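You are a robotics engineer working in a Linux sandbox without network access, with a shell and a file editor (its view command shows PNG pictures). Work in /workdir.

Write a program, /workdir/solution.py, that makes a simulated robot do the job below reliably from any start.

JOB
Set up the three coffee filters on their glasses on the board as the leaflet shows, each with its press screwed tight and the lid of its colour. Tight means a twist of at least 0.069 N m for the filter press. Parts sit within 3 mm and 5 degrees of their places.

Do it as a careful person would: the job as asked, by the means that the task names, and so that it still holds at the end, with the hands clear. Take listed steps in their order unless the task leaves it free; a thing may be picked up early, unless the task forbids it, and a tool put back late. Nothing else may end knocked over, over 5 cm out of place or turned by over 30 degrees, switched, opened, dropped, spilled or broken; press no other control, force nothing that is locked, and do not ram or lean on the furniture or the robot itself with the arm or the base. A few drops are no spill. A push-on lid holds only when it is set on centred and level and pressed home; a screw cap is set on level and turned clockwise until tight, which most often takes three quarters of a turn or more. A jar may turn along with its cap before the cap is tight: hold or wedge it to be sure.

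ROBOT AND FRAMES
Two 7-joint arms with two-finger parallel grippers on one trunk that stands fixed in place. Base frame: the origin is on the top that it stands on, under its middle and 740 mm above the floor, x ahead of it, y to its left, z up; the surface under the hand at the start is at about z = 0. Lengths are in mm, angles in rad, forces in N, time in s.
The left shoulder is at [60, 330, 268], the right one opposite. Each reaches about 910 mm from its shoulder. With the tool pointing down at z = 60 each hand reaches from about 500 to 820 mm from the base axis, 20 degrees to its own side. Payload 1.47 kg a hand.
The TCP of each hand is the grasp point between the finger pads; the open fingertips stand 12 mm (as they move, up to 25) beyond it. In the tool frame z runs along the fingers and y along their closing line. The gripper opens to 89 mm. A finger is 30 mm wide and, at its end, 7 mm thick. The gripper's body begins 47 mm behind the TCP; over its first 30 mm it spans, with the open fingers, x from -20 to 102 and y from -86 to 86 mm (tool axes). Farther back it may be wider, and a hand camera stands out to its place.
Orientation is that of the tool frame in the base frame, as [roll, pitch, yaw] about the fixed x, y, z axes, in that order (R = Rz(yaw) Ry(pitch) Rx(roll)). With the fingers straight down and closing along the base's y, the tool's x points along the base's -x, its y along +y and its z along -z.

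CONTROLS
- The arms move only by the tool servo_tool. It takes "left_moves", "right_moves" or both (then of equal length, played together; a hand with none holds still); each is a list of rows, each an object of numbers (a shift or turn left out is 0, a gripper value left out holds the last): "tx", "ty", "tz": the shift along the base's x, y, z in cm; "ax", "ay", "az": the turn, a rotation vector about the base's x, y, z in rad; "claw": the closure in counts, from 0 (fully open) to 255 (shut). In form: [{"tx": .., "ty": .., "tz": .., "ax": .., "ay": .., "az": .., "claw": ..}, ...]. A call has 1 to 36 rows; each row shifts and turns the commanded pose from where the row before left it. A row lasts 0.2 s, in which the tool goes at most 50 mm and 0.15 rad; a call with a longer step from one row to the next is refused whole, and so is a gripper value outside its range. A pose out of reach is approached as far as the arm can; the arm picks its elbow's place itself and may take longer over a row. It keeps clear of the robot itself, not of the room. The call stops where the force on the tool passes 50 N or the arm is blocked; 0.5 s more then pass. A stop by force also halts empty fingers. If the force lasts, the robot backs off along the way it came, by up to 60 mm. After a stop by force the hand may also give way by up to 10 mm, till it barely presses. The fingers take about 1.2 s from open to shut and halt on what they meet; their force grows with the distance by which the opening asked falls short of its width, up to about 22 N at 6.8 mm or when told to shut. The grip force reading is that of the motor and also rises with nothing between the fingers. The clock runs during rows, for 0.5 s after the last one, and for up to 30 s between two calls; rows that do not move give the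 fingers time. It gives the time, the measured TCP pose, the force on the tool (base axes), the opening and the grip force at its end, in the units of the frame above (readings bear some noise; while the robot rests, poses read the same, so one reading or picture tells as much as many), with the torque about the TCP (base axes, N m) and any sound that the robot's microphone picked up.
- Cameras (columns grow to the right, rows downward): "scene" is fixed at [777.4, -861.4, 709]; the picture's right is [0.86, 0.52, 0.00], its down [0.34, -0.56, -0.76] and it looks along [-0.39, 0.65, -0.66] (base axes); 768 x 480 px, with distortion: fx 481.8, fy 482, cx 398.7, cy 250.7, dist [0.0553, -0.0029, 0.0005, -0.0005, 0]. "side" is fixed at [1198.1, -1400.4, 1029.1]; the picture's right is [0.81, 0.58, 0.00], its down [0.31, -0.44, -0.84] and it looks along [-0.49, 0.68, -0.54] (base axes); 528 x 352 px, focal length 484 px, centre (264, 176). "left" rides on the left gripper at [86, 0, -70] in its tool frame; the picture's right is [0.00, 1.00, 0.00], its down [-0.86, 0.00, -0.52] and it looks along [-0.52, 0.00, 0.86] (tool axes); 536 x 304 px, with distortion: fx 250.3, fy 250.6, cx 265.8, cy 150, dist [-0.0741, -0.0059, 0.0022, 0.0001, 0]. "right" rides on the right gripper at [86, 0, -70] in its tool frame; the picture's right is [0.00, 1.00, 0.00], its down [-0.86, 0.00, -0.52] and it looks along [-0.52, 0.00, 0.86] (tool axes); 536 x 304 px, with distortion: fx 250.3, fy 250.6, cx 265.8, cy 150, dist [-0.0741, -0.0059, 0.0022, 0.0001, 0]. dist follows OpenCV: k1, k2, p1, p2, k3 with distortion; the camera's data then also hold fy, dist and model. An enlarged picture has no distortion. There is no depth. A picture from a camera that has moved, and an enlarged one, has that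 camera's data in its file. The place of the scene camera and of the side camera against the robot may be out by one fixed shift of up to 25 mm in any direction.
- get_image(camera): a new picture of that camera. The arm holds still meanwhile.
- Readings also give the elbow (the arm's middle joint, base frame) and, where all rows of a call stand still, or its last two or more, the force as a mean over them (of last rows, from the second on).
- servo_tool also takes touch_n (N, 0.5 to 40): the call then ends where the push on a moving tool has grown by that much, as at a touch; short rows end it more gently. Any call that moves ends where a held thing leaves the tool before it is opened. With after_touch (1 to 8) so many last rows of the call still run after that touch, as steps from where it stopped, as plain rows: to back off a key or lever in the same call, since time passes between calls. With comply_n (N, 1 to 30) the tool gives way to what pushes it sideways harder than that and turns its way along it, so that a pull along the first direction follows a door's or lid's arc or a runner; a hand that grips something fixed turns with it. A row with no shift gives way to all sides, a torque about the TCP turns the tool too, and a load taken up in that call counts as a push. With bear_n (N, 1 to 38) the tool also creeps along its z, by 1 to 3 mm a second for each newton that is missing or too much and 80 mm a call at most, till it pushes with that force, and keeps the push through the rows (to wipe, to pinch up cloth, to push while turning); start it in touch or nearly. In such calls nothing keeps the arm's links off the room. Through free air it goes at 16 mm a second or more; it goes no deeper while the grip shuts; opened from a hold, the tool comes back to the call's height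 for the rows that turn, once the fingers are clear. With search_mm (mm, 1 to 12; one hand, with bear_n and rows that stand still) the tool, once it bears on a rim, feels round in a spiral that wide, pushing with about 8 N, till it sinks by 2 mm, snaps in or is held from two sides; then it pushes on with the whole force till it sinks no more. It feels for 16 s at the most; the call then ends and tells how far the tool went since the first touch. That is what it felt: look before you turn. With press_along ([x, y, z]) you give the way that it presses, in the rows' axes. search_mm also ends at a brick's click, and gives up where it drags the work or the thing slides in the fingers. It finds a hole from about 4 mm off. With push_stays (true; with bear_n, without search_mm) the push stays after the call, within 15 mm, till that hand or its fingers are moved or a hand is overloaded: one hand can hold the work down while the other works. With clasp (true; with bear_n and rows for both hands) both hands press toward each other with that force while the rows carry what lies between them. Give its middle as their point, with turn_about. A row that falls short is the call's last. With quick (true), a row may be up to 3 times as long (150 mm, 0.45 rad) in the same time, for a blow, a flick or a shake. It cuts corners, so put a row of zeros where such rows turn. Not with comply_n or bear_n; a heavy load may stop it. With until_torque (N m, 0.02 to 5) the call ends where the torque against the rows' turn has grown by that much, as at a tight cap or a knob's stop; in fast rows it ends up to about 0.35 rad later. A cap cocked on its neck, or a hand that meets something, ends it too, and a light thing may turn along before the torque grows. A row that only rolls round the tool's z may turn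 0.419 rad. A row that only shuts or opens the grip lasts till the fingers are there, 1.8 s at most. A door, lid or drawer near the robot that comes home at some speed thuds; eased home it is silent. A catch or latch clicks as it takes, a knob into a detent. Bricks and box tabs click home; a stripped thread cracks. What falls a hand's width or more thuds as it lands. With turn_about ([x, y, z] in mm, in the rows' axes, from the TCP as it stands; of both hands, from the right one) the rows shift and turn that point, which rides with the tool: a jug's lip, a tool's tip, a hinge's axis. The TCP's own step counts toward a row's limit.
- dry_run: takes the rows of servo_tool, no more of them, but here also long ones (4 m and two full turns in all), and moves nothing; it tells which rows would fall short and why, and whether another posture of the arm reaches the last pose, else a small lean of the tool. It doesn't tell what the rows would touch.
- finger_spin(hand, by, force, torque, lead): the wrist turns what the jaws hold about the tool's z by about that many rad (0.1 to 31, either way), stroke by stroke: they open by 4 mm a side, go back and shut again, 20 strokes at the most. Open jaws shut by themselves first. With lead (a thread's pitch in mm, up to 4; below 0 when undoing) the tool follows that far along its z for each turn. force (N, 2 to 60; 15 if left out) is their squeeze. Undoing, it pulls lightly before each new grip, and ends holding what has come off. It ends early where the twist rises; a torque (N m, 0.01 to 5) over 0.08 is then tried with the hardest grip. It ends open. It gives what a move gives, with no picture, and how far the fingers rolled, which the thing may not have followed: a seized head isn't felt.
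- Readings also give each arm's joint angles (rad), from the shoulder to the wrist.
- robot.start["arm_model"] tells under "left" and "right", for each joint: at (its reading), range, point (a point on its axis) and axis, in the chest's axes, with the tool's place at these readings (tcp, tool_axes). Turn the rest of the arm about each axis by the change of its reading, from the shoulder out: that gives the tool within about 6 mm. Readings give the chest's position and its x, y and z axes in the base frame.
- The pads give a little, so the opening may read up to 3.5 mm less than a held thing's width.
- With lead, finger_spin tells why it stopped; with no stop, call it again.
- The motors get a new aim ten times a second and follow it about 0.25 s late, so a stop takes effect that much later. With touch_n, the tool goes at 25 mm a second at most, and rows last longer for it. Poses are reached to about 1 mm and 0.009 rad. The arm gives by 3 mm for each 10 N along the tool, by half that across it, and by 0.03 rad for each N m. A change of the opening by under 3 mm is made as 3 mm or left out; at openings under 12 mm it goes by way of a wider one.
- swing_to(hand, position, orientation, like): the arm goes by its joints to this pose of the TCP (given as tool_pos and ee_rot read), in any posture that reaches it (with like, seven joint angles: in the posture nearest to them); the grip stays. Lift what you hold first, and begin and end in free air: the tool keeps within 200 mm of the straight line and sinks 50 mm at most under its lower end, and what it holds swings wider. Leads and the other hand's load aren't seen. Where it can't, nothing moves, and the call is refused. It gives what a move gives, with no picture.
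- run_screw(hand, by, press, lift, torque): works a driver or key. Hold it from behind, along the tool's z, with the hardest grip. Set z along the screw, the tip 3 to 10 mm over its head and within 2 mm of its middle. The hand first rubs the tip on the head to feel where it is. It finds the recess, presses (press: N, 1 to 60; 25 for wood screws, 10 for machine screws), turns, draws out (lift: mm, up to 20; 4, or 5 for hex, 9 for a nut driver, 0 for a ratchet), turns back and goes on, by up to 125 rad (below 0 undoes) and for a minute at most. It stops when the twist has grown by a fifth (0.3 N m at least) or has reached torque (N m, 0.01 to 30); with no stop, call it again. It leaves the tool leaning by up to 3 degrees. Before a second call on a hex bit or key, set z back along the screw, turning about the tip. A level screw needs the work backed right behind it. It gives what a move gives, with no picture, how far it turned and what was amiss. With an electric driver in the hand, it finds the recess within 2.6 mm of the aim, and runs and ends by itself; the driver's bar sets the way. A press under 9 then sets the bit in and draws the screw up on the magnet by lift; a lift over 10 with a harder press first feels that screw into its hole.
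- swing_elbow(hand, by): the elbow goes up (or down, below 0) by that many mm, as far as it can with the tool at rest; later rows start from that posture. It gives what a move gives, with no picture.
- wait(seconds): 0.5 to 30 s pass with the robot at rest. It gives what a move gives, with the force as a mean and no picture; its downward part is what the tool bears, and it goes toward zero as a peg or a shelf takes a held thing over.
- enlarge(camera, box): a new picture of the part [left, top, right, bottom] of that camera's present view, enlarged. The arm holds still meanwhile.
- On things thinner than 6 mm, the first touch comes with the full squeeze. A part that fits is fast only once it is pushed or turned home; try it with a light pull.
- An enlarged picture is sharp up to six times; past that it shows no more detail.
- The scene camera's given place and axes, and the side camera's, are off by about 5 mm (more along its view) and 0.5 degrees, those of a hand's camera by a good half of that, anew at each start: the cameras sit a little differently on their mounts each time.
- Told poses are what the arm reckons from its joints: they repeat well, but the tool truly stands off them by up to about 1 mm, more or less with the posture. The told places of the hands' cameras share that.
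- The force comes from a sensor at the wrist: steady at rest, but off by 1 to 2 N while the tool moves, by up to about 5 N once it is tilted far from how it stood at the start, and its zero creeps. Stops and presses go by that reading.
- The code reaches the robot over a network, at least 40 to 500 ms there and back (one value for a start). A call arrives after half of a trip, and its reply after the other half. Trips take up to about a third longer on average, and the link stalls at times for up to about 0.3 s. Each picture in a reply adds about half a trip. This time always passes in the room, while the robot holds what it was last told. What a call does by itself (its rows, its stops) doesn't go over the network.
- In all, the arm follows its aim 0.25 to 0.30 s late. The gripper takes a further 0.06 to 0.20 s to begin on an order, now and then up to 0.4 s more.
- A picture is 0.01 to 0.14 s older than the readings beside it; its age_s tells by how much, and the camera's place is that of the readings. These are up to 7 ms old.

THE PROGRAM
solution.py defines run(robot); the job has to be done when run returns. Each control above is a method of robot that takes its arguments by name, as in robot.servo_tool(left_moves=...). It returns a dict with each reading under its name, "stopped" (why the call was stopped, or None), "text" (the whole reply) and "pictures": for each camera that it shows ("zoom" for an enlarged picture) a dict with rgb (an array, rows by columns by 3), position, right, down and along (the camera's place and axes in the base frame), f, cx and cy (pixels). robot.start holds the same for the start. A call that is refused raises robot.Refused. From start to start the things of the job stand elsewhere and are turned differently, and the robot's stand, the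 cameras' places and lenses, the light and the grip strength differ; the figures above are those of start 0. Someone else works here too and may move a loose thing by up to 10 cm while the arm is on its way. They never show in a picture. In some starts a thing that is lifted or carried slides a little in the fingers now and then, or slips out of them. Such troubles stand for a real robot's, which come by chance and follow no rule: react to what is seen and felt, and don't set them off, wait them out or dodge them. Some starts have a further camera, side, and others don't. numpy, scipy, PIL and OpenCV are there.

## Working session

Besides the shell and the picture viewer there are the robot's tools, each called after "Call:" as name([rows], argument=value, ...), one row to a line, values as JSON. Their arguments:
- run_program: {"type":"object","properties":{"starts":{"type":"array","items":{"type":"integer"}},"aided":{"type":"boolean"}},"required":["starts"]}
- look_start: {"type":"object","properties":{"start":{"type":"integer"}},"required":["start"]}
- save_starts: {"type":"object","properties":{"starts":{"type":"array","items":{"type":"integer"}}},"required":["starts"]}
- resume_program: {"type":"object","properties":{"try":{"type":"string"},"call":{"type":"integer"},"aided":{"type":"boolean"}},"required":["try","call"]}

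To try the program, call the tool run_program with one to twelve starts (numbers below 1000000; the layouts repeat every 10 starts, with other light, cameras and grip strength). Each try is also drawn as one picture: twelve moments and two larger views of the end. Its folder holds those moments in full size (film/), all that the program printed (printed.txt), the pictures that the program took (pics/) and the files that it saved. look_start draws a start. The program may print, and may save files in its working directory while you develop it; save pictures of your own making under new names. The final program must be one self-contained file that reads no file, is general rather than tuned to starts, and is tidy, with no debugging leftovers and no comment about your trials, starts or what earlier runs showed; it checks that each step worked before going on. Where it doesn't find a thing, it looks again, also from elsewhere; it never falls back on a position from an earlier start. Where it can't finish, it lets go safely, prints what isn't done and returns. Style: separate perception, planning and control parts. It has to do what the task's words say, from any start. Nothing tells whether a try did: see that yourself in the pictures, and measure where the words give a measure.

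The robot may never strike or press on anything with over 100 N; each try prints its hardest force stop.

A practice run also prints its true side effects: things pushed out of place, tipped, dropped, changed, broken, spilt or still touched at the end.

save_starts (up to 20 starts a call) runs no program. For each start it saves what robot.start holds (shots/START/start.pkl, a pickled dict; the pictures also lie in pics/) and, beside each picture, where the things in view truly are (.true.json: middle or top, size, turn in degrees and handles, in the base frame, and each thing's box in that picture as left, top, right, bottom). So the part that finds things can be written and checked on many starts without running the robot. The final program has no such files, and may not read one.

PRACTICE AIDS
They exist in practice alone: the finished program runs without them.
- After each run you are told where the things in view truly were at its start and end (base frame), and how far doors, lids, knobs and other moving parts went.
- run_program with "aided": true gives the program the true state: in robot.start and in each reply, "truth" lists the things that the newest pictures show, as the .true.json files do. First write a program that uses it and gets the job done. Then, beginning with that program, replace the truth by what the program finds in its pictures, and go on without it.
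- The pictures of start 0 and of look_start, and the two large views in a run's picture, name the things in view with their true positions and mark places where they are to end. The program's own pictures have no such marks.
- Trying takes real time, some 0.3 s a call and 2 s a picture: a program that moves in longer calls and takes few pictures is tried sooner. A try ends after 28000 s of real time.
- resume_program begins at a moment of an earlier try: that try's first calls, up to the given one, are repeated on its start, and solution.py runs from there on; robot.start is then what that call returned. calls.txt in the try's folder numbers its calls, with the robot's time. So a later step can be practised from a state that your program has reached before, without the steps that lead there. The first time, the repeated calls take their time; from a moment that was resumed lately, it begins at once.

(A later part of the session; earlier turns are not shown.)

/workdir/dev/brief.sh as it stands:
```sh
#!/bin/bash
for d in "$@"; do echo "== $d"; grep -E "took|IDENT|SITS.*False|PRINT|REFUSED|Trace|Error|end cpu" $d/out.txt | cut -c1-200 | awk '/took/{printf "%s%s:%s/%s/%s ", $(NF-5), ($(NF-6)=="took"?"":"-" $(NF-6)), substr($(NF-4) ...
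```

Call:
run_program(starts=[20,6], aided=true)

```text
start 20: the program ran to its end; ended at 1603 s after 1018 calls; force stops 0; side effects: drip lid blue on the floor; picture: runs/034_start20/film.png
truly, at the start (base frame, mm): serving board middle [343.0, -243.0, 14.0], turned -39.0 degrees; small glass middle [334.0, -62.0, 38.0], turned -46.0 degrees; red filter cup middle [615.0, -369.0, 27.0], turned -44.0 degrees; red filter lid middle [98.0, -123.0, 21.0], turned -18.0 degrees; small glass middle [193.0, 40.0, 38.0], turned -50.0 degrees; gold filter cup middle [725.0, -390.0, 27.0], turned -50.0 degrees; gold filter lid middle [194.0, -82.0, 21.0], turned -32.0 degrees; small glass middle [270.0, 103.0, 38.0], turned -34.0 degrees; blue filter cup middle [550.0, -269.0, 27.0], turned -38.0 degrees; blue filter lid middle [83.0, 114.0, 21.0], turned -40.0 degrees; filter press middle [441.0, -436.0, 23.0], turned -26.0 degrees; filter press middle [545.0, -510.0, 23.0], turned -36.0 degrees; filter press middle [628.0, -529.0, 23.0], turned -13.0 degrees; leaflet middle [588.0, -34.0, 133.0], turned -34.0 degrees
truly, at the end (base frame, mm): serving board middle [343.0, -243.0, 14.0], turned -39.0 degrees; small glass middle [269.0, -182.0, 58.0], turned 122.0 degrees; red filter cup middle [269.0, -181.0, 116.0], turned 31.0 degrees; red filter lid middle [268.0, -181.0, 158.0], turned -30.0 degrees; small glass middle [418.0, -301.0, 58.0], turned -179.0 degrees; gold filter cup middle [344.0, -241.0, 116.0], turned 63.0 degrees; gold filter lid middle [343.0, -240.0, 158.0], turned -176.0 degrees; small glass middle [343.0, -241.0, 58.0], turned -49.0 degrees; blue filter cup middle [418.0, -300.0, 116.0], turned 25.0 degrees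; blue filter lid middle [-772.0, 543.0, -723.0], turned 84.0 degrees; filter press middle [344.0, -241.0, 134.0], turned 65.0 degrees; filter press middle [418.0, -300.0, 134.0], turned -66.0 degrees; filter press middle [269.0, -181.0, 134.0], turned 169.0 degrees; leaflet middle [588.0, -34.0, 133.0], turned -34.0 degrees
t=115 Setback: the right hand did not arrive: DROP glass at [ 380.8 -300.3  168.3]
t=385 Setback: the right hand did not arrive: DROP gold cup at [ 368.2 -251.1  219. ]
t=551 Setback: the right arm was stopped: DROP press at [ 608.1 -514.7  144. ]
t=969 Setback: the right arm was stopped: DROP blue lid at [ 72.5 156.3 143.5]
t=1016 Setback: the blue lid is not where it was
t=1066 Setback: the blue lid is not where it was
t=1116 Setback: the blue lid is not where it was
t=1176 Setback: the blue lid is not where it was
t=1231 Setback: the blue lid is not where it was
t=1285 Setback: the blue lid is not where it was
t=1351 Setback: the blue lid is not where it was
t=1425 Setback: the fingers met something on the way to the blue lid
t=1489 Setback: the blue lid is not where it was
t=1603 The three filters are set up.

start 6: the program ran to its end; ended at 2165 s after 1098 calls; force stops 0; side effects: none; picture: runs/034_start6/film.png
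truly, at the start (base frame, mm): serving board middle [292.0, 297.0, 14.0], turned -150.0 degrees; small glass middle [492.0, 388.0, 38.0], turned -141.0 degrees; red filter cup middle [112.0, 27.0, 27.0], turned -134.0 degrees; red filter lid middle [355.0, 525.0, 21.0], turned -145.0 degrees; small glass middle [617.0, 372.0, 38.0], turned -156.0 degrees; gold filter cup middle [121.0, -113.0, 27.0], turned -146.0 degrees; gold filter lid middle [436.0, 447.0, 21.0], turned -116.0 degrees; small glass middle [650.0, 497.0, 38.0], turned -163.0 degrees; blue filter cup middle [214.0, 59.0, 27.0], turned -154.0 degrees; blue filter lid middle [582.0, 590.0, 21.0], turned -150.0 degrees; filter press middle [136.0, 160.0, 23.0], turned -151.0 degrees; filter press middle [22.0, 160.0, 23.0], turned -143.0 degrees; filter press middle [79.0, -49.0, 23.0], turned -125.0 degrees; leaflet middle [436.0, 61.0, 133.0], turned -135.0 degrees
truly, at the end (base frame, mm): serving board middle [292.0, 297.0, 14.0], turned -150.0 degrees; small glass middle [292.0, 297.0, 58.0], turned -34.0 degrees; red filter cup middle [374.0, 345.0, 116.0], turned 88.0 degrees; red filter lid middle [355.0, 525.0, 21.0], turned -145.0 degrees; small glass middle [375.0, 344.0, 58.0], turned -142.0 degrees; gold filter cup middle [588.0, 400.0, 27.0], turned 7.0 degrees; gold filter lid middle [436.0, 447.0, 21.0], turned -116.0 degrees; small glass middle [209.0, 249.0, 58.0], turned 149.0 degrees; blue filter cup middle [209.0, 249.0, 116.0], turned 51.0 degrees; blue filter lid middle [582.0, 590.0, 21.0], turned -150.0 degrees; filter press middle [374.0, 345.0, 134.0], turned 177.0 degrees; filter press middle [588.0, 400.0, 47.0], turned -180.0 degrees; filter press middle [366.0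, 160.0, 23.0], turned 89.0 degrees
t=107 Setback: the left arm was stopped: DROP glass at [645.4 480.9 148.8]
t=385 Setback: the left hand did not arrive: DROP red cup at [365.1 359.7 199.3]
t=651 Setback: the left hand did not arrive: DROP press at [358.4 305.5 233.6]
t=882 Setback: the gold cup is not where it was
t=990 Setback: the press is not where it was
t=1071 Setback: the press is not between the fingers as it should be
t=1144 Setback: the press is not where it was
t=1207 Setback: the press is not between the fingers as it should be
t=1383 Setback: things on the table have moved
t=1468 Setback: the press is not between the fingers as it should be
t=1549 Setback: the press is not between the fingers as it should be
t=1637 Setback: the press is not between the fingers as it should be
t=1714 Setback: the press is not where it was
t=1788 Setback: the press is not where it was
t=1979 Setback: the press is not where it was
t=2075 Setback: the press is not between the fingers as it should be
t=2154 Setback: the press is not where it was
t=2165 Not done: the lid of the red filter; the cup of the gold filter; the press of the gold filter; the lid of the gold filter; the press of the blue filter; the lid of the blue filter; tightening the press of the gold filter; tightening the press of the blue filter
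```

```bash
cd /workdir; dev/brief.sh runs/034_start20 runs/034_start6 | cut -c1-210; grep -h SITS runs/034_start*/out.txt | cut -c1-120 | awk '{ $1="";$2=""; print }' | sort | awk 'NR%4==0' | head -40
```

```text
== runs/034_start20
glass:r/0/20 
 80 114.7 PRINT Setback: the right hand did not arrive: DROP glass at [ 380.8 -300.3  168.3]
107 159.9 IDENT ['pale glass', 'pale press'] [396.  -30.   37.5] 0 -> None
120 191.8 IDENT ['pale glass', 'pale press'] [ 296.  -374.    37.5] 0 -> glass lean 86 brg -142 at [ 294.4 -372.1   24.6] m 0.55 err [0.4 0.9 0.6] tilt 86
glass:r/15/19 glass:r/0/21 glass:r/-25/10 
205 308.8 IDENT ['pale glass'] [ 470.  -170.    37.5] 0 -> glass lean 0 brg 0 at [ 469.9 -169.4   37.5] m 0.53 err [-0.1  1.6 -0.5] tilt 0
glass:r/0/22 cup-blue:r/0/21 cup-gold:r/0/21 
269 385.0 PRINT Setback: the right hand did not arrive: DROP gold cup at [ 368.2 -251.1  219. ]
280 394.7 IDENT ['gold cup'] [ 343.3 -239.8  109. ] None -> gold cup lean 17 brg -10 at [ 382.  -259.6  118.8] m 0.66 err [0.  1.4 0.8] tilt 17
280 394.7 SITS gold cup False [ 4.8 -0.2 -0.8] lean 15.0 m 0.12 err [-38.7  21.2  -2. ] tilt 17
cup-gold:r/-5/18 
319 465.5 IDENT ['gold cup'] [ 470. -170.   27.] 0 -> gold cup lean 0 brg 0 at [ 471.7 -169.4   27. ] m 0.76 err [0.7 1.6 0. ] tilt 0
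cup-gold:l/0/21 cup-red:r/0/21 press:r/0/21 
385 550.6 PRINT Setback: the right arm was stopped: DROP press at [ 608.1 -514.7  144. ]
410 599.2 IDENT ['pale glass', 'pale press'] [ 540. -478.   23.] 0 -> press lean 103 brg -57 at [ 532.9 -455.8   14.9] m 0.48 err [-0.1  1.2 -0.1] tilt 104
press:r/15/20 press:r/0/21 press:r/85/15 
583 853.6 IDENT ['pale press'] [ 620. -350.   23.] 0 -> press lean 0 brg 0 at [ 606.9 -355.3   23. ] m 0.57 err [-0.1  1.7  0. ] tilt 0
press:r/0/22 lid-blue:r/0/21 
667 969.1 PRINT Setback: the right arm was stopped: DROP blue lid at [ 72.5 156.3 143.5]
681 982.8 IDENT ['blue lid'] [ 343.3 -239.6  157. ] None -> blue lid lean 134 brg -155 at [ 364.6 -259.2  181.6] m 0.36 err [ 170.6 -177.2  160.6] tilt 0
700 1016.5 PRINT Setback: the blue lid is not where it was
711 1026.3 IDENT ['blue lid'] [ 417.8 -299.4  157. ] None -> blue lid lean 111 brg -94 at [ 418.2 -322.2  116.9] m 0.40 err [ 224.2 -240.2   95.9] tilt 0
711 1026.3 SITS blue lid False [-2.4 -2.5 -6.8] lean 6.9 m 0.33 err [ 223.8 -217.4  136.5] tilt 0
728 1065.5 PRINT Setback: the blue lid is not where it was
741 1077.5 IDENT ['blue lid'] [ 343.3 -239.6  157. ] None -> blue lid lean 133 brg 71 at [ 360.2 -250.   164.8] m 0.45 err [ 166.2 -168.   143.8] tilt 0
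758 1116.4 PRINT Setback: the blue lid is not where it was
770 1130.0 IDENT ['blue lid'] [ 417.8 -299.4  157. ] None -> blue lid lean 11 brg 166 at [ 410.4 -292.1  125.7] m 0.41 err [ 216.4 -210.1  104.7] tilt 0
770 1130.0 SITS blue lid False [-0.1  1.3  2.2] lean 7.3 m 0.33 err [ 223.8 -217.4  136.5] tilt 0
784 1175.6 PRINT Setback: the blue lid is not where it was
797 1190.8 IDENT ['blue lid'] [ 417.8 -299.4  157. ] None -> blue lid lean 125 brg 5 at [ 397.9 -289.2  140.8] m 0.31 err [ 203.9 -207.2  119.8] tilt 0
797 1190.8 SITS blue lid False [-0.5  1.4  2.1] lean 8.6 m 0.31 err [ 223.8 -217.4  136.5] tilt 0
811 1230.7 PRINT Setback: the blue lid is not where it was
822 1241.0 IDENT ['blue lid'] [ 417.8 -299.4  157. ] None -> blue lid lean 131 brg -53 at [ 432.9 -278.9  172.2] m 0.34 err [ 238.9 -196.9  151.2] tilt 0
822 1241.0 SITS blue lid False [1.1 0.9 0.7] lean 15.7 m 0.34 err [ 223.8 -217.4  136.5] tilt 0
839 1284.8 PRINT Setback: the blue lid is not where it was
850 1296.5 IDENT ['blue lid'] [ 417.8 -299.4  157. ] None -> blue lid lean 9 brg 24 at [ 418.7 -294.5  110.6] m 0.40 err [ 224.7 -212.5   89.6] tilt 0
850 1296.5 SITS blue lid False [-1.3 -2.  -8.2] lean 10.4 m 0.37 err [ 223.8 -217.4  136.5] tilt 0
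870 1350.8 PRINT Setback: the blue lid is not where it was
883 1364.2 IDENT ['blue lid'] [ 417.8 -299.4  157. ] None -> blue lid lean 151 brg -7 at [ 422.5 -294.4  108.1] m 0.47 err [ 228.5 -212.4   87.1] tilt 0
883 1364.2 SITS blue lid False [-0.7 -1.6 -3.1] lean 4.0 m 0.45 err [ 223.8 -217.4  136.5] tilt 0
902 1424.8 PRINT Setback: the fingers met something on the way to the blue lid
915 1438.1 IDENT ['blue lid'] [ 417.8 -299.4  157. ] None -> blue lid lean 17 brg -81 at [ 419.2 -303.   149.2] m 0.30 err [ 225.2 -221.   128.2] tilt 0
915 1438.1 SITS blue lid False [1.2 1.3 0.3] lean 17.6 m 0.35 err [ 223.8 -217.4  136.5] tilt 0
932 1488.9 PRINT Setback: the blue lid is not where it was
943 1498.5 IDENT ['blue lid'] [ 417.8 -299.4  157. ] None -> blue lid lean 2 brg 103 at [ 417.7 -289.   121.2] m 0.46 err [ 223.7 -207.   100.2] tilt 0
lid-gold:r/0/21 lid-red:r/15/19 
1018 1602.8 PRINT The three filters are set up.
1018 1602.8 end cpu 366
== runs/034_start6
glass:l/0/21 
 68 106.9 PRINT Setback: the left arm was stopped: DROP glass at [645.4 480.9 148.8]
 81 123.7 IDENT ['pale glass'] [374.3 345.9  42. ] None -> glass lean 133 brg -148 at [402.8 352.1  74.6] m 0.26 err [-89.2 -35.9  36.6] tilt 0
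 81 123.7 SITS glass False [ 3.5 -5.7 -0.2] lean 6.2 m 0.37 err [-117.7  -42.1   19.5] tilt 0
 93 155.0 IDENT ['pale glass', 'pale press'] [676.  414.   37.5] 0 -> glass lean 86 brg -98 at [675.9 411.6  24.6] m 0.51 err [0.9 0.6 0.6] tilt 86
101 168.1 IDENT ['pale glass', 'pale press'] [620.  358.   37.5] 0 -> glass lean 0 brg 0 at [614.8 357.6  37.5] m 0.56 err [ 0.8  0.6 -0.5] tilt 0
109 181.4 IDENT ['pale glass', 'pale press'] [492.  258.   37.5] 0 -> None
glass:l/15/19 glass:l/0/22 glass:l/65/18 
195 325.2 IDENT ['pale glass'] [590.  400.   37.5] 0 -> glass lean 0 brg 0 at [590.2 405.2  37.5] m 0.51 err [ 0.2  0.2 -0.5] tilt 0
glass:l/-15/20 cup-red:l/-15/19 
236 385.0 PRINT Setback: the left hand did not arrive: DROP red cup at [365.1 359.7 199.3]
247 396.3 IDENT ['red cup'] [375.  344.9 109. ] None -> red cup lean 0 brg -65 at [366.1 362.5 122.1] m 0.67 err [ 0.1 -0.5  0.1] tilt 0
247 396.3 SITS red cup False [ 1.6 -1.4 -1.5] lean 20.3 m 0.15 err [  9.  -18.1  -6. ] tilt 0
259 429.4 IDENT ['pale glass', 'pale press'] [292. 250.  43.] 20 -> press lean 165 brg 74 at [282.5 270.2  66.1] m 0.68 err [146.5 110.2  43.1] tilt 0
267 447.9 REFUSED swing_to was refused: it found no way there; nothing moved {'hand': 'right', 'position': [109.99999999999994, -188.58928269245527, 308.3514369123079], 'like': [-0.12168137530785998, 
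269 453.7 REFUSED swing_to was refused: it found no way there; nothing moved {'hand': 'right', 'position': [109.99999999999994, -188.58928269245527, 308.3514369123079], 'like': [-0.12168137530785998, 
271 456.1 REFUSED swing_to was refused: it found no way there; nothing moved {'hand': 'right', 'position': [109.99999999999994, -188.58928269245527, 308.3514369123079], 'like': [-0.12168137530785998, 
273 457.9 REFUSED swing_to was refused: it found no way there; nothing moved {'hand': 'right', 'position': [109.99999999999994, -188.58928269245527, 308.3514369123079], 'like': [-0.12168137530785998, 
275 459.5 REFUSED swing_to was refused: it found no way there; nothing moved {'hand': 'right', 'position': [109.99999999999994, -188.58928269245527, 308.3514369123079], 'like': [-0.12168137530785998, 
cup-red:l/0/22 
308 509.0 IDENT ['red cup'] [590. 400.  27.] 0 -> red cup lean 0 brg 0 at [590.4 399.2  27. ] m 0.72 err [0.4 0.2 0. ] tilt 0
cup-red:l/15/20 cup-gold:l/0/20 cup-blue:l/15/19 press:l/0/10 
406 651.2 PRINT Setback: the left hand did not arrive: DROP press at [358.4 305.5 233.6]
433 703.3 IDENT ['pale glass', 'pale press'] [ 60. 166.  23.] 0 -> press lean 0 brg -111 at [ 22.  159.2  22.2] m 0.66 err [ 0.  -0.8 -0.8] tilt 0
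press:l/-15/18 press:l/15/2 
532 882.2 PRINT Setback: the gold cup is not where it was
553 914.2 IDENT ['pale press'] [373.9 344.9 157. ] None -> press lean 154 brg 10 at [387.1 345.5 120.9] m 0.46 err [ 13.1   1.5 -13.1] tilt 0
553 914.2 SITS gold cup False [  3.8  -0.8 -19.1] lean 24.5 m 0.32 err [82.6 46.3  0. ] tilt 0
566 947.0 IDENT ['gold cup', 'gold lid'] [584.  406.   20.5] 0 -> gold cup lean 0 brg 0 at [588.9 400.3  27. ] m 0.73 err [0.9 0.3 0. ] tilt 0
575 965.7 IDENT ['pale glass', 'pale press'] [364. 162.  23.] 0 -> press lean 0 brg 0 at [366.3 160.3  23. ] m 0.56 err [0.3 0.3 0. ] tilt 0
584 990.5 PRINT Setback: the press is not where it was
597 1007.6 IDENT ['pale press'] [373.9 344.9 157. ] None -> press lean 161 brg 30 at [381.8 350.6 121. ] m 0.48 err [  7.8   6.6 -13. ] tilt 0
620 1071.4 PRINT Setback: the press is not between the fingers as it should be
634 1087.3 IDENT ['pale press'] [373.9 344.9 157. ] None -> press lean 168 brg 160 at [369.4 347.8 118. ] m 0.49 err [ -4.6   2.8 -16. ] tilt 0
650 1144.5 PRINT Setback: the press is not where it was
663 1159.1 IDENT ['pale press'] [373.9 344.9 157. ] None -> press lean 146 brg -58 at [371.1 342.8 151.8] m 0.44 err [-2.9 -2.2 17.8] tilt 0
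681 1206.9 PRINT Setback: the press is not between the fingers as it should be
692 1219.1 IDENT ['pale press'] [373.9 344.9 157. ] None -> press lean 158 brg 58 at [377.1 346.7 127.8] m 0.49 err [ 3.1  1.7 -6.2] tilt 0
692 1219.1 IDENT ['pale press'] [291.6 295.8 109. ] None -> press lean 146 brg -113 at [288.6 290.   88.1] m 0.31 err [-85.4 -55.  -45.9] tilt 0
711 1274.1 IDENT ['pale glass', 'pale press'] [592. 402.  23.] 0 -> press lean 164 brg 57 at [592.9 407.6  28.7] m 0.42 err [  4.9   7.6 -18.3] tilt 0
761 1383.4 PRINT Setback: things on the table have moved
786 1433.7 IDENT ['gold cup', 'gold lid'] [588. 402.  27.] 0 -> gold cup lean 0 brg 0 at [589.1 400.4  27. ] m 0.73 err [1.1 0.4 0. ] tilt 0
800 1467.8 PRINT Setback: the press is not between the fingers as it should be
814 1489.2 IDENT ['pale press'] [373.9 344.9 157. ] None -> press lean 157 brg 119 at [372.7 345.  138.6] m 0.51 err [-1.3  0.   4.6] tilt 0
814 1489.2 IDENT ['pale press'] [291.6 295.8 109. ] None -> press lean 159 brg 129 at [305.7 293.2 121.8] m 0.33 err [-68.3 -51.8 -12.2] tilt 0
834 1549.1 PRINT Setback: the press is not between the fingers as it should be
847 1564.9 IDENT ['pale press'] [373.9 344.9 157. ] None -> press lean 156 brg 55 at [380.7 353.9 117.6] m 0.50 err [  6.7   8.9 -16.4] tilt 0
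870 1637.3 PRINT Setback: the press is not between the fingers as it should be
883 1651.7 IDENT ['pale press'] [373.9 344.9 157. ] None -> press lean 169 brg -80 at [376.9 341.7 111.3] m 0.44 err [  2.9  -3.3 -22.7] tilt 0
900 1714.1 PRINT Setback: the press is not where it was
913 1728.1 IDENT ['pale press'] [373.9 344.9 157. ] None -> press lean 18 brg -109 at [375.4 341.4 155.8] m 0.37 err [ 1.4 -3.6 21.8] tilt 0
933 1787.5 PRINT Setback: the press is not where it was
944 1798.8 IDENT ['pale press'] [373.9 344.9 157. ] None -> press lean 156 brg 57 at [376.9 346.6 128.7] m 0.49 err [ 2.9  1.6 -5.3] tilt 0
944 1798.8 IDENT ['pale press'] [291.6 295.8 109. ] None -> press lean 155 brg 75 at [293.9 283.8 117.4] m 0.31 err [-80.1 -61.2 -16.6] tilt 0
1022 1979.3 PRINT Setback: the press is not where it was
1035 1994.9 IDENT ['gold cup', 'pale press'] [373.9 344.9 157. ] None -> press lean 158 brg 57 at [376.8 346.7 127.8] m 0.48 err [ 2.8  1.7 -6.2] tilt 0
1035 1994.9 IDENT ['gold cup', 'pale press'] [291.6 295.8 109. ] None -> press lean 161 brg 85 at [292.7 294.5  79.8] m 0.29 err [-81.3 -50.5 -54.2] tilt 0
1044 2033.8 IDENT ['gold cup', 'gold lid'] [588. 398.  27.] 0 -> gold cup lean 0 brg 0 at [589. 400.  27.] m 0.74 err [1. 0. 0.] tilt 0
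1060 2075.2 PRINT Setback: the press is not between the fingers as it should be
1073 2092.3 IDENT ['pale press'] [373.9 344.9 157. ] None -> press lean 157 brg 58 at [376.8 346.8 128.5] m 0.48 err [ 2.8  1.8 -5.5] tilt 0
1073 2092.3 IDENT ['pale press'] [291.6 295.8 109. ] None -> press lean 150 brg -73 at [306.6 302.4 115.9] m 0.31 err [-67.4 -42.6 -18.1] tilt 0
1093 2153.6 PRINT Setback: the press is not where it was
1098 2164.8 PRINT Not done: the lid of the red filter; the cup of the gold filter; the press of the gold filter; the lid of the gold filter; the press of the blue filter; the lid of the blue filter; t
1098 2164.8 end cpu 603
  SITS blue cup True [ 0.2 -0.5 -1.3] lean 0.7 m 0.67 err [-0. -0.1 0. ] tilt 0
  SITS blue cup True [ 0.8 -0.8 0.2] lean 0.6 m 0.70 err [-0. -0.1 0. ] tilt 0
  SITS blue cup True [ 1.4 -0.8 0.7] lean 0.5 m 0.73 err [-0. -0.1 0. ] tilt 0
  SITS blue cup True [1.5 0.8 0. ] lean 0.9 m 0.75 err [-0. -0.1 0. ] tilt 0
  SITS blue lid False [-0.5 1.4 2.1] lean 8.6 m 0.31 err [ 223.8 -217.4 136.5] tilt 0
  SITS blue lid False [1.1 0.9 0.7] lean 15.7 m 0.34 err [ 223.8 -217.4 136.5] tilt 0
  SITS glass False [ 3.5 -5.7 -0.2] lean 6.2 m 0.37 err [-117.7 -42.1 19.5] tilt 0
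  SITS glass True [ 0.5 0.8 -2. ] lean 0.2 m 0.53 err [-0.4 -0.2 -0.5] tilt 0
  SITS glass True [ 1. 1.4 -1.2] lean 0.3 m 0.58 err [-0.4 -0.2 -0.5] tilt 0
  SITS gold cup False [ 3.8 -0.8 -19.1] lean 24.5 m 0.32 err [82.6 46.3 0. ] tilt 0
  SITS gold cup True [ 0.7 -0.4 1.1] lean 0.8 m 0.66 err [-0.7 1.4 0. ] tilt 0
  SITS gold cup True [0.4 0.3 1.4] lean 0.5 m 0.70 err [-0.7 1.4 0. ] tilt 0
  SITS gold lid True [0.5 0.7 2. ] lean 1.3 m 0.62 err [-0.5 0.8 -0.5] tilt 0
  SITS red cup True [ 0.7 -0.1 0. ] lean 0.7 m 0.69 err [-0.1 -0.1 0. ] tilt 0
  SITS red cup True [ 1. 3.3 -1.7] lean 1.8 m 0.70 err [-0.1 -0.1 0. ] tilt 0
  SITS red cup True [-0.7 -0.2 0.8] lean 0.6 m 0.64 err [0.5 1.2 0. ] tilt 0
  SITS red cup True [-1.2 -0. 1.4] lean 0.9 m 0.72 err [0.5 1.2 0. ] tilt 0
  SITS red lid True [ 0.9 -0.4 1.9] lean 1.2 m 0.62 err [-0.9 1.6 -0.5] tilt 0
```

```bash
cd /workdir && awk '$1>=404 && $1<=535' runs/034_start6/out.txt | grep -E ">>|took|IDENT|SITS|PRINT|parts|heard|fit" | grep -v "explore\|present_hold" | cut -c1-230 | head -70; awk '$1>=660 && $1<=670' runs/034_start20/out.txt | cut -c1-150
```

```text
404 646.2 fit  red cup moved [-0.1 -0.1  0. ] tilt 0.0 match 0.64 err [ 0.9 -0.1  0. ] tilt 0
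406 651.2 PRINT Setback: the left hand did not arrive: DROP press at [358.4 305.5 233.6]
406 651.2 >> let_go cpu 105
406 651.2 >> review_stations cpu 105
417 663.5 IDENT ['pale press'] [375.9 344.9 157. ] None -> None
417 663.5 SITS red cup True [-0.5 -0.1  0. ] lean 0.9 m 0.69 err [ 0.9 -0.1  0. ] tilt 0
417 663.5 IDENT ['pale press'] [291.6 295.6 157. ] None -> None
417 663.5 SITS gold cup True [ 0.2 -0.7  0.8] lean 0.3 m 0.70 err [ 0.6 -0.4  0. ] tilt 0
417 663.5 IDENT ['pale press'] [209.  248.9 157. ] None -> None
417 663.5 SITS blue cup True [ 1.4 -0.8  0.7] lean 0.5 m 0.73 err [-0.  -0.1  0. ] tilt 0
417 663.5 >> find_parts cpu 116
433 703.3 IDENT ['pale glass', 'pale press'] [ 60. 166.  23.] 0 -> press lean 0 brg -111 at [ 22.  159.2  22.2] m 0.66 err [ 0.  -0.8 -0.8] tilt 0
433 703.3 parts [('press', [136.0, 162.0]), ('press', [24.0, 162.0]), ('blue lid', [584.0, 594.0]), ('red lid', [356.0, 526.0]), ('gold lid', [436.0, 446.0]), ('press', [22.0, 159.0])]
433 703.3 >> transfer cpu 129
433 703.3 >> take cpu 132
442 726.0 fit  press moved [-1.1 -2.2  0. ] tilt 0.0 match 0.51 err [-1.1 -0.2  0. ] tilt 0
445 729.0 fit  press moved [ 0.  -0.2  0. ] tilt 0.0 match 0.49 err [-1.1 -0.4  0. ] tilt 0
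447 731.0 fit  press moved [-0.9  0.5  0. ] tilt 0.0 match 0.53 err [-1.1 -0.9  0. ] tilt 0
447 731.0 fit HELD press moved [ 0.5  1.6 -1.7] tilt 1.0 match 0.60 err [-0.7  0.3 -1.8] tilt 0
449 734.3 took press left tilt -15 merit 18
449 734.3 >> put cpu 133
453 739.7 fit HELD press moved [ 0.8  0.9 -0.9] tilt 0.4 match 0.51 err [ 0.   2.  -3.4] tilt 0
454 739.7 fit  red cup moved [-2.  0.  0.] tilt 0.0 match 0.62 err [-1.1 -0.1  0. ] tilt 0
460 751.0 fit  press moved [-0.4 -1.9  0. ] tilt 0.0 match 0.49 err [-1.5 -1.   0. ] tilt 0
460 751.0 >> screw cpu 133
466 761.4 fit  red cup moved [ 1.5 -1.1  0. ] tilt 0.0 match 0.68 err [ 0.4 -0.2  0. ] tilt 0
506 833.1 >> transfer cpu 134
506 833.1 >> take cpu 148
514 857.5 fit  press moved [0.1 0.  0. ] tilt 0.5 match 0.56 err [ 0.2 -0.8 -0.8] tilt 0
517 861.0 fit  press moved [0.2 0.1 0. ] tilt 0.5 match 0.58 err [ 0.3 -0.8 -0.8] tilt 0
519 863.0 fit  press moved [0. 0. 0.] tilt 0.5 match 0.00 err [ 0.3 -0.8 -0.8] tilt 0
519 863.0 fit HELD press moved [0. 0. 0.] tilt 0.4 match 0.00 err [ 0.4 -0.8 -0.8] tilt 0
521 866.3 took press left tilt 15 merit 2
521 866.3 >> put cpu 149
524 869.5 fit HELD press moved [-0.2 -2.1 -4.7] tilt 0.0 match 0.57 err [ 0.4 -2.2 -5.2] tilt 1
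525 869.5 fit  gold cup moved [-0.1 -0.3  0. ] tilt 0.0 match 0.73 err [ 0.6 -0.7  0. ] tilt 0
531 882.2 fit HELD press moved [-0.3  0.2 -1.6] tilt 0.2 match 0.33 err [ 0.7  0.4 -2.6] tilt 1
532 882.2 fit  gold cup moved [ 6.4 -4.9  0. ] tilt 0.0 match 0.24 err [-76.  -53.7   0. ] tilt 0
532 882.2 PRINT Setback: the gold cup is not where it was
532 882.2 >> let_go cpu 150
533 886.5 >> set_down cpu 150
660 961.7    r servo {'touch_n': 5} [ 82.5 114.1  56.3] F [-0.1 -0.1 -0.2] Tz -0.03 gap 32.8  
661 961.7 fit  blue lid moved [-0.1  0.4  0. ] tilt 0.0 match 0.72 err [-0.8  1.  -0.5] tilt 0
662 963.3    r servo  [ 82.2 114.2  56.4] F [0.1 0.  0. ] Tz -0.03 gap 15.6  
663 963.3 fit  blue lid moved [0.2 0.2 0. ] tilt 0.0 match 0.76 err [-0.6  1.2 -0.5] tilt 0
663 963.3 fit HELD lid moved [ 0.6 -0.3 -0.8] tilt 0.8 match 0.78 err [-0.3  1.1 -1.3] tilt 0
664 964.6    r servo  [ 82.6 114.6  68. ] F [ 0.   0.2 -0.6] Tz -0.03 gap 15.6  
665 966.0    r servo  [ 81.8 114.4 138.4] F [-0.1  0.  -0.2] Tz -0.03 gap 15.6  
665 966.0 took blue lid right tilt 0 merit 21
665 966.0 >> put cpu 122
666 967.9    r servo  [ 72.4 156.5 143.5] F [ 0.1 -0.4  0. ] Tz -0.03 gap 22.4  ['heard: thud']
667 969.1    r servo  [ 72.5 156.3 143.5] F [ 0.  -0.4  0. ] Tz -0.03 gap 0.0  ['heard: thud, thud']
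667 969.1 PRINT Setback: the right arm was stopped: DROP blue lid at [ 72.5 156.3 143.5]
667 969.1 >> let_go cpu 122
668 970.6    r servo  [ 72.5 156.3 143.5] F [ 0.  -0.2  0. ] Tz -0.04 gap 30.0  
669 971.4    r servo {'touch_n': 8} [ 72.5 156.3 143.5] F [-0.2 -0.2  0. ] Tz -0.03 gap 30.0  
669 971.4 >> review_stations cpu 122
670 973.2    r servo  [ 72.5 156.3 143.3] F [ 0.  -0.5  0.1] Tz -0.04 gap 88.8  
```

View /workdir/runs/034_start6/film.png

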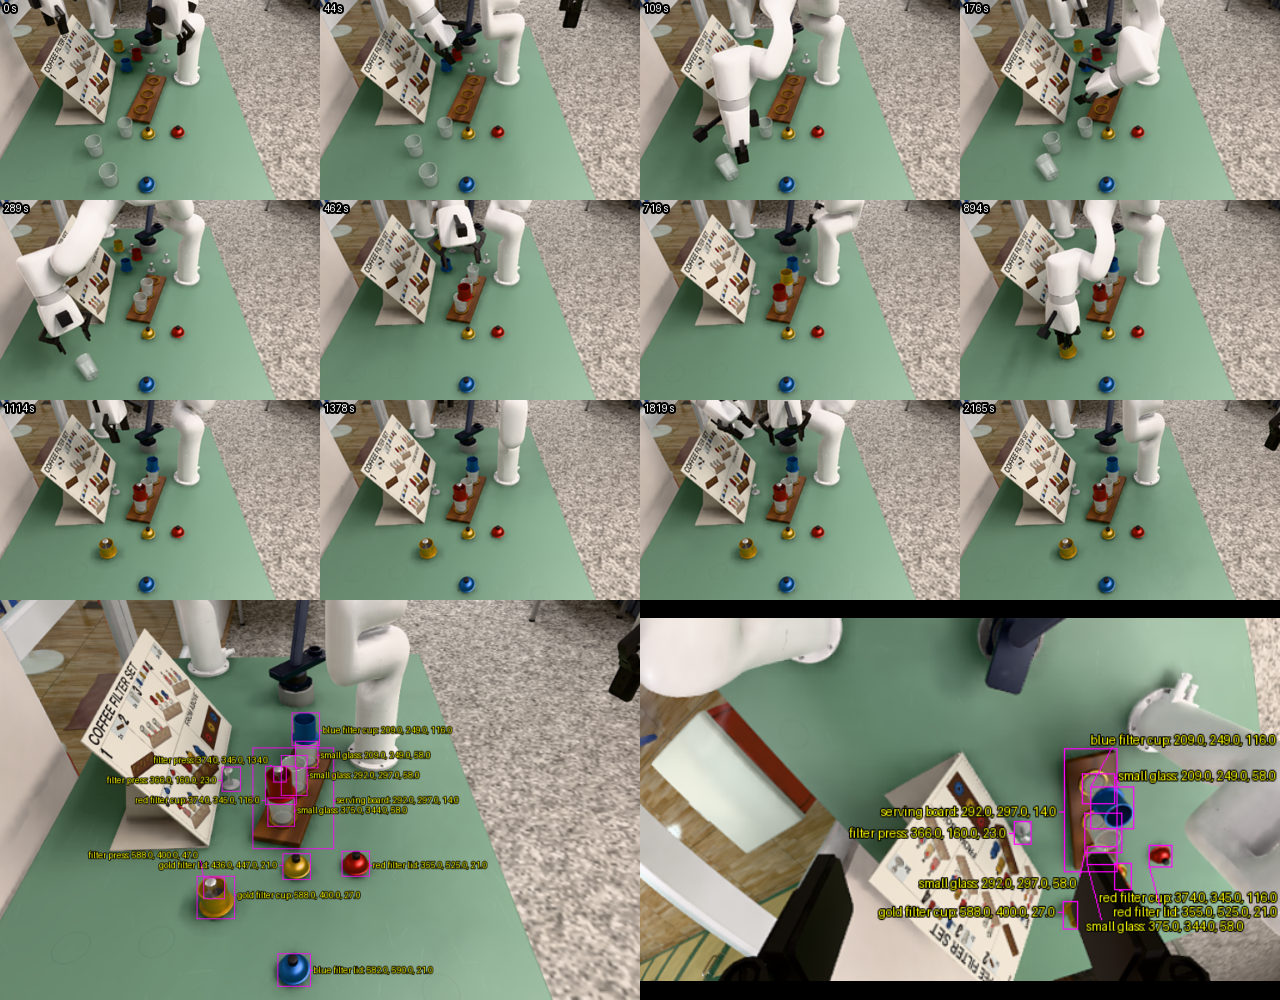

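```bash
cd /workdir && wc -l src/* && cat build.sh && cat src/10_head* src/20_shapes*
```

```text
    63 src/10_head.py
   129 src/20_shapes.py
   142 src/30_view.py
   197 src/34_find.py
   165 src/37_fit.py
   327 src/40_kin.py
   474 src/50_plan.py
   173 src/60_hand.py
   290 src/70_cell.py
   318 src/80_job.py
  2278 total
#!/bin/bash
cd /workdir
if [ "$1" = final ]; then cat src/*.py > solution.py; else cat src/*.py dev/hook.py $1 > solution.py; fi
python3 -c "exec(compile(open('/workdir/solution.py').read().replace(\"open('out.txt', 'w')\",'None'),'s','exec'))" && wc -l solution.py
"""Sets up three coffee filters on their glasses on the serving board.

The file has four parts: the shapes of the things, perception (pictures to places),
planning (places to postures and routes) and control (postures to robot calls).
The job at the end ties them together. Lengths are in mm, angles in rad.
"""
import heapq
from collections import Counter
from contextlib import suppress
from dataclasses import dataclass, field, replace
from functools import cached_property, lru_cache, partial

import cv2
import numpy as np
from scipy import ndimage
from scipy.optimize import least_squares, linear_sum_assignment
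from scipy.spatial.distance import cdist
from scipy.spatial.transform import Rotation

HANDS = ("left", "right")
UP = np.array([0.0, 0.0, 1.0])
FLAT = np.array([1.0, 1.0, 0.0])


def turn(rotvec):
    return Rotation.from_rotvec(rotvec).as_matrix()


def turn_between(start, end):
    """The rotation vector, in base axes, that takes one orientation to another."""
    return Rotation.from_matrix(end @ np.swapaxes(start, -1, -2)).as_rotvec()


def unit(v):
    v = np.asarray(v, float)
    return v / np.linalg.norm(v, axis=-1, keepdims=True)


def heading(yaw):
    return np.stack([np.cos(yaw), np.sin(yaw), np.zeros_like(yaw, dtype=float)], -1)


def wrap(angle):
    return (angle + np.pi) % (2 * np.pi) - np.pi


def frame_along(axis):
    """Axes, as columns, whose third one is this one: the least turn that tips the vertical there."""
    return turn(np.arccos(np.clip(axis[2], -1, 1)) * heading(np.arctan2(axis[1], axis[0]) + np.pi / 2))


def leaning(lean, yaw):
    """The direction that leans so far from the vertical, toward yaw."""
    return np.sin(lean) * heading(yaw) + np.cos(lean) * UP


def tool_axes(yaw, tilt):
    """Fingers down, camera toward yaw; tilt leans the fingertips toward the camera's side."""
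    yaw, tilt = np.broadcast_arrays(np.asarray(yaw, float), np.asarray(tilt, float))
    ahead, c, s = heading(yaw), np.cos(tilt)[..., None], np.sin(tilt)[..., None]
    return np.stack([c * ahead + s * UP, np.cross(ahead, UP), s * ahead - c * UP], -1)


# ======================================================================================
# The things of the job
# ======================================================================================

@dataclass(frozen=True)
class Shape:
    """A round thing. Pairs are (radius, height over its foot)."""
    name: str
    outline: tuple              # its outer side, from the foot up
    rims: tuple                 # the circles that show as edges
    hull: tuple                 # upright cylinders that cover it
    seat: float = 0.0           # the height of its foot once it is in place
    width: float = 0.0          # between the pads
    lowest_grip: float = 0.0    # how far down the pads may reach
    grip_depth: float = 0.0     # from the fingertips back to where its axis crosses the pads
    waists: tuple = ()          # heights at which the pads can take it when it has fallen
    leans: tuple = ()           # the leans of its axis at which it comes to rest after a fall
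    safe_lean: float = 0.0      # let go at this lean, it still rocks back onto its foot

    @property
    def height(self):
        return self.outline[-1][1]

    @property
    def radius(self):
        return max(r for r, _ in self.outline)

    def radius_at(self, z):
        radii, heights = np.array(self.outline, float).T
        return np.interp(z, heights + 1e-3 * np.arange(len(radii)), radii, 0, 0)

    def middle_height(self, axis):
        """How far its middle is above its lowest point."""
        return max(r * np.hypot(*axis[:2]) + (self.height / 2 - z) * axis[2] for r, z in self.outline)

    def resting_axes(self, count):
        """The ways it can rest on a level top, with so many headings for lying."""
        yaws = np.arange(count) * 2 * np.pi / count
        return [UP] + [leaning(lean, yaw) for lean in self.leans for yaw in (yaws if lean < np.pi else [0.0])]


RING = Shape("ring", ((29, 0), (29, 8)), ((29, 0), (29, 8), (25, 8)), ((29, 8),), 20)
GLASS = Shape("glass", ((22, 0), (27, 75)), ((22, 0), (19.5, 10), (27, 75), (24.5, 75)), ((27, 75),),
              20, 53, 43, 14, (45,), (1.5, np.pi), 0.25)
CUP = Shape("cup", ((20.5, 0), (22, 1.5), (22, 6), (30, 6), (30, 9), (24.2, 9), (24.2, 54)),
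            ((30, 6), (30, 9), (24.2, 9), (24.2, 54), (21.5, 54)), ((30, 9), (24.5, 54)),
            89, 48, 24, 14, (35, 7.5), (1.69, np.pi), 0.42)
PRESS = Shape("press", ((20, 0), (20, 3), (5.2, 3), (5.2, 17), (4, 17), (4, 35), (9.5, 35), (9.5, 46)),
              ((20, 0), (20, 3), (9.5, 35), (9.5, 46)), ((20, 3), (9.5, 46)),
              114, 19, 35, 5, (40, 1.5), (1.8, np.pi), 0.45)
LID = Shape("lid", ((18, 0), (20.2, 2), (20.2, 6), (26, 6), (26, 8), (23.3, 9), (22.9, 15), (21.2, 20),
                    (17.3, 25), (8, 28.5), (8, 41)),
            ((26, 6), (26, 8), (23.3, 9), (8, 28.5), (8, 40)), ((26, 28), (8, 41)),
            137, 16, 31, 5, (7, 35), (2.14,), 0.55)
STEPS = (GLASS, CUP, PRESS, LID)
COLOURS = ("red", "gold", "blue")

BOARD_HALF = np.array([150.0, 50.0])
RING_SPACING = 95.0
LEAFLET_WIDTH, LEAFLET_SLANT, LEAFLET_LEAN, LEAFLET_DEPTH = 420.0, 297.0, 0.483, 193.0


@dataclass(eq=False)
class Thing:
    shape: Shape
    colour: str
    foot: np.ndarray
    axis: np.ndarray = field(default_factory=lambda: UP)

    @classmethod
    def about(cls, shape, colour, middle, axis):
        return cls(shape, colour, middle - shape.height / 2 * axis, axis)

    def at(self, height):
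        return self.foot + np.multiply.outer(height, self.axis)

    @property
    def lean(self):
        return np.arccos(np.clip(self.axis[2], -1, 1))

    @property
    def bearing(self):
        """The way it leans."""
        return np.arctan2(self.axis[1], self.axis[0])

    @property
    def standing(self):
        return self.lean < 0.1

    @property
    def level(self):
        """The height of its lowest point."""
        return self.middle[2] - self.shape.middle_height(self.axis)

    @property
    def kind(self):
        return self.shape, self.colour

    @property
    def middle(self):
        return self.at(self.shape.height / 2)

    @property
    def top(self):
        return self.at(self.shape.height)

    def __str__(self):
        return f"{self.colour} {self.shape.name}" if self.colour in COLOURS else self.shape.name


@dataclass
class Leaflet:
    """foot is the middle of its lower edge, yaw the way that its lines run."""
    foot: np.ndarray
    yaw: float

    @property
    def back(self):
        return heading(self.yaw + np.pi / 2)

    @property
    def normal(self):
        return np.sin(LEAFLET_LEAN) * UP - np.cos(LEAFLET_LEAN) * self.back

    def at(self, right, up):
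        slant = np.sin(LEAFLET_LEAN) * self.back + np.cos(LEAFLET_LEAN) * UP
        return self.foot + np.multiply.outer(right, heading(self.yaw)) + np.multiply.outer(up, slant)
```

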